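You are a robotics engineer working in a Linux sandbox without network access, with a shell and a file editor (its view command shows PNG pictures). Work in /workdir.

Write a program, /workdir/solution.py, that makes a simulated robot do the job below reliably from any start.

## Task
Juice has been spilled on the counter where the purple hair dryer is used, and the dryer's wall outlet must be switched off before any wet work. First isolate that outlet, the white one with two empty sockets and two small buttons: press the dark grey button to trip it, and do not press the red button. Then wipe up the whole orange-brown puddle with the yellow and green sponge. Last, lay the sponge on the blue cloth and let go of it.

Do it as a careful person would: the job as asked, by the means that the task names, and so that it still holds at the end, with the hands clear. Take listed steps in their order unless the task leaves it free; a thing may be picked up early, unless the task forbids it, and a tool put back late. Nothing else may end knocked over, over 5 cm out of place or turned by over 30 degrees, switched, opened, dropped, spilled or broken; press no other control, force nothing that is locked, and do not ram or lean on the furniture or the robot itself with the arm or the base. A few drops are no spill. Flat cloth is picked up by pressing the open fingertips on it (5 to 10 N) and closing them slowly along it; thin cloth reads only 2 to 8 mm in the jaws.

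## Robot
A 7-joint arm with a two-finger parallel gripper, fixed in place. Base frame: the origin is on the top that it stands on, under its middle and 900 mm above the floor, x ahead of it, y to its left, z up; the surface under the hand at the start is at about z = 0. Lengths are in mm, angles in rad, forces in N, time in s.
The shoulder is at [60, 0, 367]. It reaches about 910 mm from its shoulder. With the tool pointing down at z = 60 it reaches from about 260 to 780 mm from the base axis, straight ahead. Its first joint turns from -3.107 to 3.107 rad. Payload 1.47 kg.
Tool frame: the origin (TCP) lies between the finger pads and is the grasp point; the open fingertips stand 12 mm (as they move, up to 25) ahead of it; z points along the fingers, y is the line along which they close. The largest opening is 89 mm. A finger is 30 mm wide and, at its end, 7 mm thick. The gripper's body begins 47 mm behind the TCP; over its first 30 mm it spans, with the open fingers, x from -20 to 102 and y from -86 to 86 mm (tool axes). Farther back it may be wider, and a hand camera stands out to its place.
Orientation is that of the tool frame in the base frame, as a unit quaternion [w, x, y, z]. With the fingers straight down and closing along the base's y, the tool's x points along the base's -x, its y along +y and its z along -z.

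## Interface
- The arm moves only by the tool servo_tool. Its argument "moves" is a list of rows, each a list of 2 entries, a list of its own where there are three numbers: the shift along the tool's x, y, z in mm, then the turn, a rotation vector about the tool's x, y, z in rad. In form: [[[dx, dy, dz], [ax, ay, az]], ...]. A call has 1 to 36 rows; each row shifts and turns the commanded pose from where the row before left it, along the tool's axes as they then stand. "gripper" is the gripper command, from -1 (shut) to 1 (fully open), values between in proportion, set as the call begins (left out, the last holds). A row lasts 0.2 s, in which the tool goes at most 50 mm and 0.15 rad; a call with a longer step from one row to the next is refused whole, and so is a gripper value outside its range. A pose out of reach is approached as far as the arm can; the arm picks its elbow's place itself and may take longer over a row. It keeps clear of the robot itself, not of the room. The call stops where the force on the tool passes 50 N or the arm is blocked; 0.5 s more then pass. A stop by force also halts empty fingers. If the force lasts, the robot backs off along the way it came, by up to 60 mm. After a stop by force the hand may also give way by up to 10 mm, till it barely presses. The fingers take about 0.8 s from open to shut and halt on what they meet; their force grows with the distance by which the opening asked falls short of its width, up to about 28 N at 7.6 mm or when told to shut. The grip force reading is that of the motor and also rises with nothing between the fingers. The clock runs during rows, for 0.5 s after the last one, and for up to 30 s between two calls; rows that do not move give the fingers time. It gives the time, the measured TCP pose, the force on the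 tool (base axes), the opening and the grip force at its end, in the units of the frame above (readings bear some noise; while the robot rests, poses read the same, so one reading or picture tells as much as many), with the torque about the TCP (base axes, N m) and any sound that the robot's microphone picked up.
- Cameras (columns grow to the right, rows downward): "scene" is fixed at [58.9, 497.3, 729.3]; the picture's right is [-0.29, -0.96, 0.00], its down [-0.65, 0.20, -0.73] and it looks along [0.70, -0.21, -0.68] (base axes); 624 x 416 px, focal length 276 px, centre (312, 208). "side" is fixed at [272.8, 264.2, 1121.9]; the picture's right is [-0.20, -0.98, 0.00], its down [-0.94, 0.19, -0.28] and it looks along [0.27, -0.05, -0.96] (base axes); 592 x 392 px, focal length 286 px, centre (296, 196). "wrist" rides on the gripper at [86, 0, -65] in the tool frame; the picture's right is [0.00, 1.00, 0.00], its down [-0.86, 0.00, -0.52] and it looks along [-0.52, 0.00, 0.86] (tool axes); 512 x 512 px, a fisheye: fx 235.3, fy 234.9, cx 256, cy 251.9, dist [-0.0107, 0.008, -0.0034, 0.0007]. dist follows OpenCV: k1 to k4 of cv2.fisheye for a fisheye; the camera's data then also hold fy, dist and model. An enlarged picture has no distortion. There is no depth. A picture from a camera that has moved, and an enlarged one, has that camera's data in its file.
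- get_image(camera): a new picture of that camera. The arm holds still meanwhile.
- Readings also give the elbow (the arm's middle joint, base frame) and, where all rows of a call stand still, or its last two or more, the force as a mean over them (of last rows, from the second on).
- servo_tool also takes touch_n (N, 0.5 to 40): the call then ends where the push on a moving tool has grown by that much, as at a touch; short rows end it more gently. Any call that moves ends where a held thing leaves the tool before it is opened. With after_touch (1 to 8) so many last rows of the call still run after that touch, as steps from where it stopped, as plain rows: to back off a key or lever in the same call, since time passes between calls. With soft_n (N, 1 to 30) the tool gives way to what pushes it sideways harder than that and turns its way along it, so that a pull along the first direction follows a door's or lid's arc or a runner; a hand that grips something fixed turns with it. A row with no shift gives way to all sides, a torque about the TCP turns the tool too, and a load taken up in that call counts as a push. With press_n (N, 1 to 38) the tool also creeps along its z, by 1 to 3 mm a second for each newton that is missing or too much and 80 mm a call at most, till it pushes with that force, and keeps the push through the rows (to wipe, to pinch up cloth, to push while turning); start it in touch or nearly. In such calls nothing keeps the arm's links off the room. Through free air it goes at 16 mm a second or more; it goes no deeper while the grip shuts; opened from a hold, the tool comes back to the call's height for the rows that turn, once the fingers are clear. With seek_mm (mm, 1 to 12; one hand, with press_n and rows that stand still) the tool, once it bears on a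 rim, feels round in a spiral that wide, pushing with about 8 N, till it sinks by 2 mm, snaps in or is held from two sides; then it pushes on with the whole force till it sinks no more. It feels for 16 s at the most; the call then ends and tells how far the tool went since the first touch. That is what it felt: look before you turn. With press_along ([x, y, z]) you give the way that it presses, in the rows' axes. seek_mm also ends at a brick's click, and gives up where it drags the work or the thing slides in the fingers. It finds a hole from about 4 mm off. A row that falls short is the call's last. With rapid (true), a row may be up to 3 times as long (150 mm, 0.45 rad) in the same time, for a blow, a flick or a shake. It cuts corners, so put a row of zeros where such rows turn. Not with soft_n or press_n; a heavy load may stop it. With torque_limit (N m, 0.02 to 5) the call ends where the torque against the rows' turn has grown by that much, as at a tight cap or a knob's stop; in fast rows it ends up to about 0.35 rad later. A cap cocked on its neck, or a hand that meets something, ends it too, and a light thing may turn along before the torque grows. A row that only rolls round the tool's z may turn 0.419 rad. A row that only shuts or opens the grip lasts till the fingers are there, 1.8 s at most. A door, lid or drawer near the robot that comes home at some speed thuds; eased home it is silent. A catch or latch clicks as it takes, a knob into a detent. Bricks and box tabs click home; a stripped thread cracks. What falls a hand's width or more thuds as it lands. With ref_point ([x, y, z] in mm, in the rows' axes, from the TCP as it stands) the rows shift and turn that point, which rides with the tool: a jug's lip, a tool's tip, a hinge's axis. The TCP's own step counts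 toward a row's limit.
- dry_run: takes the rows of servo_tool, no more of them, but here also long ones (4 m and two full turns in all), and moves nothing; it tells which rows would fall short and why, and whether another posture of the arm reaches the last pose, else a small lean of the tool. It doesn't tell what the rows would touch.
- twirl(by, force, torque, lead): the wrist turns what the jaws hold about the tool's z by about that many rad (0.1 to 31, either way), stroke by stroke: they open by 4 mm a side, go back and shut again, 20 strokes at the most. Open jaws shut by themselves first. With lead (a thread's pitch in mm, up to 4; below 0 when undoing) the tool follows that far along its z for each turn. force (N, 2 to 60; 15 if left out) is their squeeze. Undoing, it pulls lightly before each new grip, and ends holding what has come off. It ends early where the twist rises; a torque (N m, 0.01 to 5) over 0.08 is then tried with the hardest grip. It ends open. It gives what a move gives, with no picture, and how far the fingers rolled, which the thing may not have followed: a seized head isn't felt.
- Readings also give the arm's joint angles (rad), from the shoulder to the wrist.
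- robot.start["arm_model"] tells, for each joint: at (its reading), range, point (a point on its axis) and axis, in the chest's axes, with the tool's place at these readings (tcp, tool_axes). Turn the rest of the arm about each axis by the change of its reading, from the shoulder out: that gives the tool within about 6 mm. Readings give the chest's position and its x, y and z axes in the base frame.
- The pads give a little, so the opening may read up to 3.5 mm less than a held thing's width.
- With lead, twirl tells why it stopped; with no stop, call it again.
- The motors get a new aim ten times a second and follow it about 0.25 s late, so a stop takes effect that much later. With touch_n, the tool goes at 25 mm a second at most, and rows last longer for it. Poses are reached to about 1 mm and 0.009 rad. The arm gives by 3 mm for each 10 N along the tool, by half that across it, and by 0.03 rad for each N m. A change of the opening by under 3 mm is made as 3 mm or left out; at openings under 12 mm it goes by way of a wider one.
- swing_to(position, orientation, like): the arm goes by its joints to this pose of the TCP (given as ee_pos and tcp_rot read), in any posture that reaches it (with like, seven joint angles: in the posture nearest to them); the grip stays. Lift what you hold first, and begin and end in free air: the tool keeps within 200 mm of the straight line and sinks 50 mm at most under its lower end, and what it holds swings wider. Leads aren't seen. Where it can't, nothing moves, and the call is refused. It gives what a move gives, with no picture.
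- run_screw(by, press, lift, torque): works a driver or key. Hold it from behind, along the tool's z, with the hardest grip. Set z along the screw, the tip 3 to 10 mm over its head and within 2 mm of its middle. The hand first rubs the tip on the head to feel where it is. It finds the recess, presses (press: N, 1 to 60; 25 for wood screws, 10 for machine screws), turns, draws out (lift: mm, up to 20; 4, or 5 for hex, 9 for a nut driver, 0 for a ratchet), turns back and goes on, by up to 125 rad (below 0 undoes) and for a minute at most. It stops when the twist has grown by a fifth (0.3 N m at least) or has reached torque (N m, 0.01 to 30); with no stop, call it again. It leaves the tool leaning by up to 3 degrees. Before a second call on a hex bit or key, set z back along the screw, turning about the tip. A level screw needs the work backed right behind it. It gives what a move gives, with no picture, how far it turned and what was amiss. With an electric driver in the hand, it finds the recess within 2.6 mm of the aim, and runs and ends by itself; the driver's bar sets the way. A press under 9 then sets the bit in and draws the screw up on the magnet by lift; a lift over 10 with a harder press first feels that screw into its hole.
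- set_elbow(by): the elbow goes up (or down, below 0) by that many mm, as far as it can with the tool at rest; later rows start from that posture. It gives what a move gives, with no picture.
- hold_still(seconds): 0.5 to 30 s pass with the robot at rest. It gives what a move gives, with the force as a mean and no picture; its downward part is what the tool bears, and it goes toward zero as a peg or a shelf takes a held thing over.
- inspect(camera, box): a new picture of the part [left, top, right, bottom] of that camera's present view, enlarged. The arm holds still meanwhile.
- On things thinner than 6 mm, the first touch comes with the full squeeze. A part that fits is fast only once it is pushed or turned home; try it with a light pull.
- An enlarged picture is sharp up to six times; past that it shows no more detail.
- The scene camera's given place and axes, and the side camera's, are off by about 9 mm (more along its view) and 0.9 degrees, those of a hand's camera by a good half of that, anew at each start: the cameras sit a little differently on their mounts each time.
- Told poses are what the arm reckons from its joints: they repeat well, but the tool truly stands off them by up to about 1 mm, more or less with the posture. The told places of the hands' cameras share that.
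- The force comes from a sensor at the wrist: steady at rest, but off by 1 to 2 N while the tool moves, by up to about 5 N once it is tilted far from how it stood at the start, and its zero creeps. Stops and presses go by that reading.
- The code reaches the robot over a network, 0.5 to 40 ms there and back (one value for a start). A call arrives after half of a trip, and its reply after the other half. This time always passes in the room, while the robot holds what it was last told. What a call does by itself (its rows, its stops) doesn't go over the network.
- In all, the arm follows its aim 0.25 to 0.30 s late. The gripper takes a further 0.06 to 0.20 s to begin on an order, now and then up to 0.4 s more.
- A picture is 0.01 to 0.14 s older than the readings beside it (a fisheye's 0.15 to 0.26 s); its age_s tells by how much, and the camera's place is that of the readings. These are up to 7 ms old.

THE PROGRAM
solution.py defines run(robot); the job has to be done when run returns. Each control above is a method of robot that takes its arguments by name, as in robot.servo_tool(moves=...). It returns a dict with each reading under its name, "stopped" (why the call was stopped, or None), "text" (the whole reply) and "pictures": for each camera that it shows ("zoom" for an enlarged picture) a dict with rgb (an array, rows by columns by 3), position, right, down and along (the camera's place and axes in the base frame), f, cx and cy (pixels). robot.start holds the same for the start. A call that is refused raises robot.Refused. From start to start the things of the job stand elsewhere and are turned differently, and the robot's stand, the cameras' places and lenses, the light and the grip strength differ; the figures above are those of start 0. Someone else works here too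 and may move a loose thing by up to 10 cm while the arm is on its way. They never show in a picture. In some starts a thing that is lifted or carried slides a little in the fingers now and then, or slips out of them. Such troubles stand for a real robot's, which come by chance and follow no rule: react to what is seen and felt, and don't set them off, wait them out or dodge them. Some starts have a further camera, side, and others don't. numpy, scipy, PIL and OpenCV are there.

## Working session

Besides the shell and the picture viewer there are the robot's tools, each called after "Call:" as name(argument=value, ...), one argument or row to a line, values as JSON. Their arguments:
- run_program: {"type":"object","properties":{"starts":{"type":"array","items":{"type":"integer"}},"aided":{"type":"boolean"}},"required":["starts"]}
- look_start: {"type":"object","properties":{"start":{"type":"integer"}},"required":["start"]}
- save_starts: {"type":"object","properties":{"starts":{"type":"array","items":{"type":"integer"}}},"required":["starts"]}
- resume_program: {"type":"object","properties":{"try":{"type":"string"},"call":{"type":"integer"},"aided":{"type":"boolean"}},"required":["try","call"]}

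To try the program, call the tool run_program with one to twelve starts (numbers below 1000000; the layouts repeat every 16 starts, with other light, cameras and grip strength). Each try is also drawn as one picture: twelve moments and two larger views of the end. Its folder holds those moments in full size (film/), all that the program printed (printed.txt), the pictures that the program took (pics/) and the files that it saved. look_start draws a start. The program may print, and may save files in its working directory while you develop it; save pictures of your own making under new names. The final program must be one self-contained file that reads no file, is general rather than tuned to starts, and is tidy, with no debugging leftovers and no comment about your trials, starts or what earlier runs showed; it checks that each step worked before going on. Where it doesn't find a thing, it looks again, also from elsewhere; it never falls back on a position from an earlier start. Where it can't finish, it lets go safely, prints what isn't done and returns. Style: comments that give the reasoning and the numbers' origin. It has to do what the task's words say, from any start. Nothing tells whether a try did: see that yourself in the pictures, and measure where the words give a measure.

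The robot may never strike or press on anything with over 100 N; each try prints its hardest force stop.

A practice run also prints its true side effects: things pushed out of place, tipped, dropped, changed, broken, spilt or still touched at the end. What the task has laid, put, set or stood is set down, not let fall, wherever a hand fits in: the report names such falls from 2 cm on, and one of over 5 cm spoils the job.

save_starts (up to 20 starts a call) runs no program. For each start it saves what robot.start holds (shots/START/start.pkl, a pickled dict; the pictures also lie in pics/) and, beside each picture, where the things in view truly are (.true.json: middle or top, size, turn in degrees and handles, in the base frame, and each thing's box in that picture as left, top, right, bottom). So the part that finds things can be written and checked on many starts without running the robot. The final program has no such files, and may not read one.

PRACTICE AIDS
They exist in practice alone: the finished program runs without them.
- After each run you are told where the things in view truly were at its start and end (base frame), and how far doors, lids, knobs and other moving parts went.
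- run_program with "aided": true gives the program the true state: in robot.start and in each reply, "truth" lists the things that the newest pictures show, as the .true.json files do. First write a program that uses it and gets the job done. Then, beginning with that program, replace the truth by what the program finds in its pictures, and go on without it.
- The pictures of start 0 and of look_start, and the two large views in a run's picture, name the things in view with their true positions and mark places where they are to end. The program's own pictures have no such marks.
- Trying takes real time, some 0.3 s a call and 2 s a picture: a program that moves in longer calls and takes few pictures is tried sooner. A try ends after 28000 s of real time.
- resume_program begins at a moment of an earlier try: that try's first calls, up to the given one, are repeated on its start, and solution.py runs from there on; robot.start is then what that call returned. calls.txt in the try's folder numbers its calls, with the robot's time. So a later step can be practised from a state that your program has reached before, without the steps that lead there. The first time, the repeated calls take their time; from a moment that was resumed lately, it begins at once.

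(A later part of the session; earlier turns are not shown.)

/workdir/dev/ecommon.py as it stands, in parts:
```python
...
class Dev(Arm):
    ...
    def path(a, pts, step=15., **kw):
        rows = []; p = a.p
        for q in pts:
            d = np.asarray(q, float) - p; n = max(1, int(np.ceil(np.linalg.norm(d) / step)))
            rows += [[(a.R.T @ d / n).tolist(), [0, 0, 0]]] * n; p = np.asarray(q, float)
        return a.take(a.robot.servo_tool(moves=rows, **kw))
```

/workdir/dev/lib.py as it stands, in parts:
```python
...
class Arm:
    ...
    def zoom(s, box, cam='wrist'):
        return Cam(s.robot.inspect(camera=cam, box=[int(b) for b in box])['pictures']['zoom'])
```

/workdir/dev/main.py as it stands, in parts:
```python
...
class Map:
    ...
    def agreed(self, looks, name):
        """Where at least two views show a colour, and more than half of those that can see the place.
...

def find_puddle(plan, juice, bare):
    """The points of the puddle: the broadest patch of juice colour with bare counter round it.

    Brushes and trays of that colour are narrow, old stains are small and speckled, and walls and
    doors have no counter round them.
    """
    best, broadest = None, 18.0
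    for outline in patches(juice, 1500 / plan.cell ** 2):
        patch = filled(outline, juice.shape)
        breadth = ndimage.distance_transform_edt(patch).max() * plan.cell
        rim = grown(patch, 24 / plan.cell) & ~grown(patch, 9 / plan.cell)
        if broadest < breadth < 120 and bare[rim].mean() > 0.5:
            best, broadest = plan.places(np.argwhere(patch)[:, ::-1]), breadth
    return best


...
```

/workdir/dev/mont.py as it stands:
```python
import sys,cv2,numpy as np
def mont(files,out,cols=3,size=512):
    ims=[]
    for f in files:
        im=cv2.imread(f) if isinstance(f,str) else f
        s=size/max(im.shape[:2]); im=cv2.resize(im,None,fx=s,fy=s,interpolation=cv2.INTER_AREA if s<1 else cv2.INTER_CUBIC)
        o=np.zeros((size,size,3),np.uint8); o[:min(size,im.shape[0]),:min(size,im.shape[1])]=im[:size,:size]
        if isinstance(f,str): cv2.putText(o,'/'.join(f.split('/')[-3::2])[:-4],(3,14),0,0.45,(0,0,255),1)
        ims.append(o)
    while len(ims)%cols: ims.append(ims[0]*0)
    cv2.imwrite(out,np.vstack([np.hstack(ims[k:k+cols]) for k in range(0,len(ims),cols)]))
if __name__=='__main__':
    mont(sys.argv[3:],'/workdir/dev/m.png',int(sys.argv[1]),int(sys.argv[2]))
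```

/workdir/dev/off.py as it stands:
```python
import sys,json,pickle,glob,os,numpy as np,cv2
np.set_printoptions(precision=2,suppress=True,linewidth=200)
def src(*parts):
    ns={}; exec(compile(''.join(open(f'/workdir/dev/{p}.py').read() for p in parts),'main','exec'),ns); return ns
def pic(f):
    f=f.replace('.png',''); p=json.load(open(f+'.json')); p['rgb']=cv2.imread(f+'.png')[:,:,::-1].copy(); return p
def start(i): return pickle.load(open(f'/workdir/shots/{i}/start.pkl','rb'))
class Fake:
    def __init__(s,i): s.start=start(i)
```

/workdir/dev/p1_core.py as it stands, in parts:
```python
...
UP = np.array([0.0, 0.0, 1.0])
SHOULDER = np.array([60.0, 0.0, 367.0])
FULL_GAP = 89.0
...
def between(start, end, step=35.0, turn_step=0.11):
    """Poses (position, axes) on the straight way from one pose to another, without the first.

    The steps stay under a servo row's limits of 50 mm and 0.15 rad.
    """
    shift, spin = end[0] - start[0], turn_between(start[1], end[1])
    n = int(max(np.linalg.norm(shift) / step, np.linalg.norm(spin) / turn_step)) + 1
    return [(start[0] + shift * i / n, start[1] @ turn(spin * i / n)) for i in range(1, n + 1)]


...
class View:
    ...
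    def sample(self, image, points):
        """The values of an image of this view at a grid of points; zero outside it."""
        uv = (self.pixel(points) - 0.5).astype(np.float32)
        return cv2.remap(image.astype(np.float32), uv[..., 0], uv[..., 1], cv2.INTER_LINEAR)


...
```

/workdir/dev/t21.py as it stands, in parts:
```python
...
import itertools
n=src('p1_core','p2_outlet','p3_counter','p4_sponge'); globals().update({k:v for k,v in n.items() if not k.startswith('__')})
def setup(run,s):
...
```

Call:
run_program(
  starts=[2,9,10,15,5,13],
)

```text
start 2: the program ran to its end; ended at 125 s after 109 calls; force stops 0; side effects: none; picture: runs/010_start2/film.png
truly, at the start (base frame, mm): sponge middle [197.0, 99.0, 16.0]; blue cleaning cloth middle [622.0, 580.0, 3.0], its own corners [[638.0, 750.0, 9.0], [457.0, 604.0, 3.0], [608.0, 422.0, 5.0], [785.0, 566.0, 4.0]], 100% lying open; lid middle [534.0, -124.0, 48.0], turned -65.0 degrees; toothbrush cup middle [495.0, -297.0, 50.0], turned -135.0 degrees; nail brush middle [446.0, -212.0, 17.0], turned -159.0 degrees; tumbler middle [566.0, -226.0, 46.0], turned -135.0 degrees; small cream jar middle [534.0, -124.0, 25.0], turned -65.0 degrees
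truly, at the end (base frame, mm): outlet test button middle [799.0, -107.0, 207.0], slid to -0.0 (shut 0.0, open 2.0); sponge middle [616.0, 579.0, 21.0]; blue cleaning cloth middle [621.0, 580.0, 3.0], its own corners [[638.0, 750.0, 9.0], [457.0, 604.0, 3.0], [608.0, 421.0, 5.0], [784.0, 567.0, 4.0]], 100% lying open; gold band ring middle [685.0, 367.0, 6.0], turned -95.0 degrees; ring dish middle [679.0, 354.0, 9.0], turned -135.0 degrees; sapphire ring middle [673.0, 336.0, 6.0], turned -95.0 degrees; gold bangle middle [778.0, 495.0, 2.0], turned -95.0 degrees; cleaner start key middle [825.0, 388.0, 70.0], slid to -0.0 (shut 0.0, open 2.0); cleaner lid middle [903.0, 370.0, 110.0], turned to -0.0 degrees (shut 0.0, open 100.0); hair dryer middle [523.0, 134.0, 32.0], turned -135.0 degrees; tumbler middle [898.0, 601.0, 46.0], turned -135.0 degrees; ultrasonic cleaner middle [905.0, 368.0, 53.0], turned -135.0 degrees
truly, parts that move: dryer switch slides from 0 (shut) to 12 (open) mm: -0 at the start, -0 to -0 on the way, -0 at the end; outlet test button slides from 0 (shut) to 2 (open) mm: -0 at the start, -0 to 1.6 on the way, -0 at the end; outlet reset button slides from 0 (shut) to 2 (open) mm: -0 at the start, -0 to -0 on the way, -0 at the end; cleaner start key slides from 0 (shut) to 2 (open) mm: -0 at the start, -0 to -0 on the way, -0 at the end; cleaner lid turns from 0 (shut) to 100 (open) degrees: -0 at the start, -0 to -0 on the way, -0 at the end; second dressing drawer slides from 0 (shut) to 420 (open) mm: 0 at the start, 0 to 0 on the way, 0 at the end
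Done: the outlet is tripped, the puddle wiped up, and the sponge lies on the cloth.

start 9: the program ran to its end; ended at 118 s after 108 calls; force stops 0; side effects: none; picture: runs/010_start9/film.png
truly, at the start (base frame, mm): sponge middle [201.0, 213.0, 16.0]; blue cleaning cloth middle [516.0, 545.0, 3.0], its own corners [[532.0, 715.0, 9.0], [351.0, 568.0, 3.0], [502.0, 386.0, 5.0], [678.0, 531.0, 4.0]], 100% lying open; dryer switch middle [454.0, 125.0, 57.0], slid to -0.0 (shut 0.0, open 12.0)
truly, at the end (base frame, mm): outlet test button middle [693.0, -142.0, 207.0], slid to -0.0 (shut 0.0, open 2.0); sponge middle [514.0, 547.0, 21.0]; blue cleaning cloth middle [515.0, 545.0, 3.0], its own corners [[532.0, 715.0, 9.0], [351.0, 569.0, 3.0], [502.0, 385.0, 5.0], [678.0, 531.0, 4.0]], 100% lying open; gold band ring middle [579.0, 332.0, 6.0], turned -95.0 degrees; ring dish middle [573.0, 318.0, 9.0], turned -135.0 degrees; sapphire ring middle [567.0, 301.0, 6.0], turned -95.0 degrees; gold bangle middle [672.0, 460.0, 2.0], turned -95.0 degrees; cleaner start key middle [719.0, 353.0, 70.0], slid to -0.0 (shut 0.0, open 2.0); dryer switch middle [454.0, 125.0, 57.0], slid to -0.0 (shut 0.0, open 12.0); top dressing drawer middle [553.0, 470.0, -132.0], slid to 0.0 (shut 0.0, open 420.0); hair dryer middle [417.0, 98.0, 32.0], turned -135.0 degrees; cleaner lid middle [797.0, 335.0, 110.0], turned to -0.0 degrees (shut 0.0, open 100.0); ultrasonic cleaner middle [799.0, 332.0, 53.0], turned -135.0 degrees; tumbler middle [792.0, 566.0, 46.0], turned -135.0 degrees
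truly, parts that move: dryer switch slides from 0 (shut) to 12 (open) mm: -0 at the start, -0 to -0 on the way, -0 at the end; outlet test button slides from 0 (shut) to 2 (open) mm: -0 at the start, -0 to 1.3 on the way, -0 at the end; outlet reset button slides from 0 (shut) to 2 (open) mm: -0 at the start, -0 to -0 on the way, -0 at the end; top dressing drawer slides from 0 (shut) to 420 (open) mm: 0 at the start, 0 to 0 on the way, 0 at the end; cleaner start key slides from 0 (shut) to 2 (open) mm: -0 at the start, -0 to -0 on the way, -0 at the end; cleaner lid turns from 0 (shut) to 100 (open) degrees: -0 at the start, -0 to -0 on the way, -0 at the end; second dressing drawer slides from 0 (shut) to 420 (open) mm: 0 at the start, 0 to 0 on the way, 0 at the end
Done: the outlet is tripped, the puddle wiped up, and the sponge lies on the cloth.

start 10: the program ran to its end; ended at 120 s after 112 calls; force stops 0; side effects: none; picture: runs/010_start10/film.png
truly, at the start (base frame, mm): outlet test button middle [728.0, -177.0, 207.0], slid to -0.0 (shut 0.0, open 2.0); sponge middle [156.0, 238.0, 16.0]; blue cleaning cloth middle [551.0, 510.0, 3.0], its own corners [[567.0, 680.0, 9.0], [387.0, 533.0, 3.0], [537.0, 351.0, 5.0], [714.0, 495.0, 4.0]], 100% lying open; outlet reset button middle [715.0, -191.0, 207.0], slid to -0.0 (shut 0.0, open 2.0); lid middle [463.0, -194.0, 48.0], turned -65.0 degrees; small cream jar middle [463.0, -194.0, 25.0], turned -65.0 degrees; hair dryer middle [453.0, 63.0, 32.0], turned -135.0 degrees; dryer cord middle [553.0, -21.0, 24.0]; dryer switch middle [490.0, 90.0, 57.0], slid to -0.0 (shut 0.0, open 12.0); dryer plug middle [569.0, -144.0, 11.0], turned -135.0 degrees; orange toothbrush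 middle [311.0, -65.0, 4.0], turned 20.0 degrees; tumbler middle [495.0, -297.0, 46.0], turned -135.0 degrees; nail brush middle [375.0, -283.0, 17.0], turned -159.0 degrees; comb middle [279.0, -131.0, 2.0], turned -83.0 degrees; toothbrush cup middle [424.0, -368.0, 50.0], turned -135.0 degrees
truly, at the end (base frame, mm): outlet test button middle [728.0, -177.0, 207.0], slid to -0.0 (shut 0.0, open 2.0); sponge middle [551.0, 507.0, 21.0]; blue cleaning cloth middle [551.0, 510.0, 3.0], its own corners [[567.0, 680.0, 9.0], [386.0, 533.0, 3.0], [537.0, 351.0, 5.0], [714.0, 495.0, 4.0]], 100% lying open; gold band ring middle [614.0, 296.0, 6.0], turned -95.0 degrees; ring dish middle [608.0, 283.0, 9.0], turned -135.0 degrees; sapphire ring middle [602.0, 265.0, 6.0], turned -95.0 degrees; gold bangle middle [707.0, 424.0, 2.0], turned -95.0 degrees; cleaner start key middle [754.0, 318.0, 70.0], slid to -0.0 (shut 0.0, open 2.0); top dressing drawer middle [588.0, 435.0, -132.0], slid to 0.0 (shut 0.0, open 420.0); cleaner lid middle [832.0, 299.0, 110.0], turned to -0.0 degrees (shut 0.0, open 100.0); hair dryer middle [453.0, 63.0, 32.0], turned -135.0 degrees; ultrasonic cleaner middle [834.0, 297.0, 53.0], turned -135.0 degrees; tumbler middle [827.0, 530.0, 46.0], turned -135.0 degrees
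truly, parts that move: outlet test button slides from 0 (shut) to 2 (open) mm: -0 at the start, -0 to 1.7 on the way, -0 at the end; outlet reset button slides from 0 (shut) to 2 (open) mm: -0 at the start, -0 to -0 on the way, -0 at the end; dryer switch slides from 0 (shut) to 12 (open) mm: -0 at the start, -0 to -0 on the way, -0 at the end; top dressing drawer slides from 0 (shut) to 420 (open) mm: 0 at the start, 0 to 0 on the way, 0 at the end; cleaner start key slides from 0 (shut) to 2 (open) mm: -0 at the start, -0 to -0 on the way, -0 at the end; cleaner lid turns from 0 (shut) to 100 (open) degrees: -0 at the start, -0 to -0 on the way, -0 at the end; second dressing drawer slides from 0 (shut) to 420 (open) mm: 0 at the start, 0 to 0 on the way, 0 at the end
Done: the outlet is tripped, the puddle wiped up, and the sponge lies on the cloth.

start 15: the program ran to its end; ended at 123 s after 120 calls; force stops 0; side effects: none; picture: runs/010_start15/film.png
truly, at the start (base frame, mm): outlet test button middle [591.0, 439.0, 207.0], slid to -0.0 (shut 0.0, open 2.0); sponge middle [34.0, 359.0, 16.0]; blue cleaning cloth middle [-20.0, 800.0, 3.0], its own corners [[-129.0, 932.0, 9.0], [-153.0, 700.0, 3.0], [82.0, 678.0, 5.0], [105.0, 905.0, 4.0]], 100% lying open; dryer switch middle [233.0, 460.0, 57.0], slid to -0.0 (shut 0.0, open 12.0); hair dryer middle [226.0, 415.0, 32.0], turned -90.0 degrees; dryer cord middle [356.0, 426.0, 24.0]
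truly, at the end (base frame, mm): outlet test button middle [591.0, 439.0, 207.0], slid to -0.0 (shut 0.0, open 2.0); sponge middle [-30.0, 800.0, 21.0]; blue cleaning cloth middle [-20.0, 800.0, 3.0], its own corners [[-130.0, 932.0, 9.0], [-153.0, 700.0, 3.0], [82.0, 678.0, 5.0], [105.0, 905.0, 4.0]], 100% lying open; gold band ring middle [175.0, 694.0, 6.0], turned -50.0 degrees; ring dish middle [180.0, 680.0, 9.0], turned -90.0 degrees; sapphire ring middle [188.0, 663.0, 6.0], turned -50.0 degrees; gold bangle middle [150.0, 850.0, 2.0], turned -50.0 degrees; cleaner start key middle [259.0, 808.0, 70.0], slid to -0.0 (shut 0.0, open 2.0); dryer switch middle [233.0, 460.0, 57.0], slid to -0.0 (shut 0.0, open 12.0); cleaner lid middle [327.0, 850.0, 110.0], turned to -0.0 degrees (shut 0.0, open 100.0); hair dryer middle [226.0, 415.0, 32.0], turned -90.0 degrees; ultrasonic cleaner middle [330.0, 850.0, 53.0], turned -90.0 degrees; tumbler middle [160.0, 1010.0, 46.0], turned -90.0 degrees
truly, parts that move: outlet test button slides from 0 (shut) to 2 (open) mm: -0 at the start, -0 to 1.3 on the way, -0 at the end; dryer switch slides from 0 (shut) to 12 (open) mm: -0 at the start, -0 to -0 on the way, -0 at the end; spray bottle trigger turns from 0 (shut) to 20 (open) degrees: -0 at the start, -0 to -0 on the way, -0 at the end; outlet reset button slides from 0 (shut) to 2 (open) mm: -0 at the start, -0 to -0 on the way, -0 at the end; cleaner start key slides from 0 (shut) to 2 (open) mm: -0 at the start, -0 to -0 on the way, -0 at the end; cleaner lid turns from 0 (shut) to 100 (open) degrees: -0 at the start, -0 to -0 on the way, -0 at the end
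Done: the outlet is tripped, the puddle wiped up, and the sponge lies on the cloth.

start 5: the program ran to its end; ended at 114 s after 110 calls; force stops 0; side effects: none; picture: runs/010_start5/film.png
truly, at the start (base frame, mm): outlet test button middle [764.0, -142.0, 207.0], slid to -0.0 (shut 0.0, open 2.0); sponge middle [255.0, 175.0, 16.0]; blue cleaning cloth middle [586.0, 545.0, 3.0], its own corners [[603.0, 715.0, 9.0], [422.0, 568.0, 3.0], [573.0, 386.0, 5.0], [749.0, 531.0, 4.0]], 100% lying open
truly, at the end (base frame, mm): outlet test button middle [764.0, -142.0, 207.0], slid to -0.0 (shut 0.0, open 2.0); sponge middle [590.0, 540.0, 21.0]; blue cleaning cloth middle [586.0, 545.0, 3.0], its own corners [[603.0, 715.0, 9.0], [422.0, 568.0, 3.0], [572.0, 386.0, 5.0], [749.0, 531.0, 4.0]], 100% lying open; gold band ring middle [650.0, 332.0, 6.0], turned -95.0 degrees; ring dish middle [643.0, 318.0, 9.0], turned -135.0 degrees; sapphire ring middle [638.0, 301.0, 6.0], turned -95.0 degrees; gold bangle middle [742.0, 460.0, 2.0], turned -95.0 degrees; cleaner start key middle [790.0, 353.0, 70.0], slid to -0.0 (shut 0.0, open 2.0); cleaner lid middle [867.0, 335.0, 110.0], turned to -0.0 degrees (shut 0.0, open 100.0); hair dryer middle [488.0, 98.0, 32.0], turned -135.0 degrees; ultrasonic cleaner middle [870.0, 332.0, 53.0], turned -135.0 degrees; tumbler middle [863.0, 566.0, 46.0], turned -135.0 degrees
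truly, parts that move: outlet test button slides from 0 (shut) to 2 (open) mm: -0 at the start, -0 to 1.3 on the way, -0 at the end; outlet reset button slides from 0 (shut) to 2 (open) mm: -0 at the start, -0 to -0 on the way, -0 at the end; dryer switch slides from 0 (shut) to 12 (open) mm: -0 at the start, -0 to -0 on the way, -0 at the end; cleaner lid turns from 0 (shut) to 100 (open) degrees: -0 at the start, -0 to -0 on the way, -0 at the end; cleaner start key slides from 0 (shut) to 2 (open) mm: -0 at the start, -0 to -0 on the way, -0 at the end
Done: the outlet is tripped, the puddle wiped up, and the sponge lies on the cloth.

start 13: the program ran to its end; ended at 118 s after 110 calls; force stops 0; side effects: none; picture: runs/010_start13/film.png
truly, at the start (base frame, mm): outlet test button middle [764.0, -142.0, 207.0], slid to -0.0 (shut 0.0, open 2.0); sponge middle [211.0, 273.0, 16.0]; blue cleaning cloth middle [586.0, 545.0, 3.0], its own corners [[603.0, 715.0, 9.0], [422.0, 568.0, 3.0], [572.0, 386.0, 5.0], [749.0, 531.0, 4.0]], 100% lying open
truly, at the end (base frame, mm): outlet test button middle [764.0, -142.0, 207.0], slid to -0.0 (shut 0.0, open 2.0); sponge middle [586.0, 538.0, 21.0]; blue cleaning cloth middle [586.0, 545.0, 3.0], its own corners [[603.0, 715.0, 9.0], [422.0, 568.0, 3.0], [572.0, 386.0, 5.0], [749.0, 531.0, 4.0]], 100% lying open; gold band ring middle [650.0, 332.0, 6.0], turned -95.0 degrees; ring dish middle [643.0, 318.0, 9.0], turned -135.0 degrees; sapphire ring middle [638.0, 301.0, 6.0], turned -95.0 degrees; gold bangle middle [742.0, 460.0, 2.0], turned -95.0 degrees; cleaner start key middle [790.0, 353.0, 70.0], slid to -0.0 (shut 0.0, open 2.0); cleaner lid middle [867.0, 335.0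, 110.0], turned to -0.0 degrees (shut 0.0, open 100.0); hair dryer middle [488.0, 98.0, 32.0], turned -135.0 degrees; ultrasonic cleaner middle [870.0, 333.0, 53.0], turned -135.0 degrees; tumbler middle [863.0, 566.0, 46.0], turned -135.0 degrees
truly, parts that move: outlet test button slides from 0 (shut) to 2 (open) mm: -0 at the start, -0 to 1.3 on the way, -0 at the end; outlet reset button slides from 0 (shut) to 2 (open) mm: -0 at the start, -0 to -0 on the way, -0 at the end; dryer switch slides from 0 (shut) to 12 (open) mm: -0 at the start, -0 to -0 on the way, -0 at the end; cleaner lid turns from 0 (shut) to 100 (open) degrees: -0 at the start, -0 to -0 on the way, -0 at the end; cleaner start key slides from 0 (shut) to 2 (open) mm: -0 at the start, -0 to -0 on the way, -0 at the end
Done: the outlet is tripped, the puddle wiped up, and the sponge lies on the cloth.
```

```bash
cd /workdir && cat > dev/sumlog.py <<'EOF'
import sys,glob,re,os
for d in sorted(glob.glob(f'/workdir/runs/{sys.argv[1]}_start*'),key=lambda d:int(d.split('start')[-1])):
    L=open(d+'/log.txt').read().splitlines() if os.path.exists(d+'/log.txt') else []
    g=lambda k:[l.split('->')[1].split('|')[0].strip() for l in L if l.strip().startswith(k+' ->')]
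    press=[re.search(r'heard=(\S+) F=(\[.*?\])',l).groups() for l in L if "'touch_n': 9" in l or "'touch_n': 18" in l or "'touch_n': 36" in l or 'click' in l]
    print(os.path.basename(d),'lamp',g('lamp_glow'),press,'cam',[x[9:] for x in g('measure_camera_error')],'held',[x[1:5]+x[x.find(','):][:5] for x in g('held_offset')],'juice',g('juice_left'),'wipe',g('wipe'),'dry',sum('[dry' in l for l in L),'swingF',g('_swing').count('False'))
    for l in L:
        if 'EXC' in l or ('heard=' in l and 'heard=None' not in l and 'click' not in l) or ('[servo' in l and 'as much as was asked' not in l and 'click' not in l) or ('[dry' in l and len(sys.argv)>2): print('    ',l.strip()[:330])
EOF
python3 dev/sumlog.py 010 v; ls runs/010_start2/film
```

```text
010_start2 lamp ['0.034', '0.000'] [('click', '[-0.8, 0.8, 0.3]')] cam ['[7.1, 4.8, -3.3]'] held ['12.1,-0.0', '11.8,-0.2', '10.1,1.10', '9.27,1.99'] juice ['[]'] wipe ['True'] dry 0 swingF 0
010_start5 lamp ['0.037', '0.000'] [('click', '[-2.0, 1.8, 0.8]')] cam ['[5.69, -3.48, -6.25]'] held ['13.1,-1.2', '13.0,-0.9', '13.7,-1.2', '13.4,-0.2'] juice ['[]'] wipe ['True'] dry 0 swingF 0
010_start9 lamp ['0.041', '0.000'] [('click', '[-1.2, 1.8, 1.2]')] cam ['[4.7, 1.22, -8.21]'] held ['26.7,-0.2', '26.7,-0.2', '24.3,1.62', '24.3,1.41'] juice ['[]'] wipe ['True'] dry 0 swingF 0
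010_start10 lamp ['0.029', '0.000'] [('click', '[-1.7, 0.8, -0.4]')] cam ['[3.07, -2.12, -3.39]'] held ['12.6,-1.9', '12.4,-1.5', '13.9,1.34', '14.2,2.40'] juice ['[]'] wipe ['True'] dry 0 swingF 1
010_start13 lamp ['0.032', '0.000'] [('click', '[-1.8, 2.0, 0.7]')] cam ['[0.48, 1.69, -14.71]'] held ['12.1,0.78', '12.1,1.02', '12.2,-1.1', '11.7,-1.4'] juice ['[]'] wipe ['True'] dry 0 swingF 0
010_start15 lamp ['0.039', '0.000'] [('click', '[-2.4, -0.3, -0.4]')] cam ['[-1.39, -2.41, -0.87]'] held ['13.3,0.15', '13.2,0.08', '13.1,-0.6', '13.1,-0.1'] juice ['[]'] wipe ['True'] dry 0 swingF 0
00_0s.png
01_10s.png
02_22s.png
03_28s.png
04_39s.png
05_53s.png
06_71s.png
07_85s.png
08_97s.png
09_102s.png
10_113s.png
11_125s.png
```

```bash
cd /workdir && cat > dev/ends.py <<'EOF'
# wiped area as the program's last check saw it (top-down, contrast raised), and the last film frame
import sys; sys.path.insert(0,'/workdir/dev')
from off import *
from mont import mont
import re
n=src('p1_core','p2_outlet','p3_counter')
ims=[]
for d in sorted(glob.glob(f'/workdir/runs/{sys.argv[1]}_start*'),key=lambda d:int(d.split('start')[-1])):
    fs=sorted(glob.glob(d+'/pics/*wrist.png'))
    ps=[pic(f) for f in fs]
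    plan=n['Map'](n['SHOULDER'],1150,3.0)
    z=int(os.path.basename(sorted(glob.glob(d+'/pics/*zoom.png'))[-1])[:3])
    after=[p for f,p in zip(fs,ps) if int(os.path.basename(f)[:3])>z]
    looks=[n['Colours'](n['View'](p)) for p in after[:4]]
    pud=n['find_puddle'](plan,plan.agreed(looks,'juice'),plan.agreed(looks,'bare'))
    if pud is None: print(d,'no puddle in first 4'); continue
    m=n['Map'](pud.mean(0),100,0.8)
    low=[p for p in after if 130<p['position'][2]<175 and abs(p['along'][2]+0.855)<0.03]
    row=[after[2]]+low[-1:]
    for p in row:
        im=n['View'](p).sample(p['rgb'],m.points).clip(0,255).astype(np.uint8)[:,:,::-1].copy()
        cv2.putText(im,d.split('start')[-1],(3,16),0,0.55,(0,0,255),1); ims.append(im)
    if len(row)<2: ims.append(im*0)
    f=cv2.imread(sorted(glob.glob(d+'/film/*.png'))[-1]); h,w=f.shape[:2]
    ims.append(f[h-int(h*.8):,w//10:w//10+int(h*.8)])
mont(ims,'/workdir/dev/m.png',6 if len(ims)<=18 else 9,250 if len(ims)<=18 else 200)
EOF
python3 dev/ends.py 010
```

```text
(no output)
```

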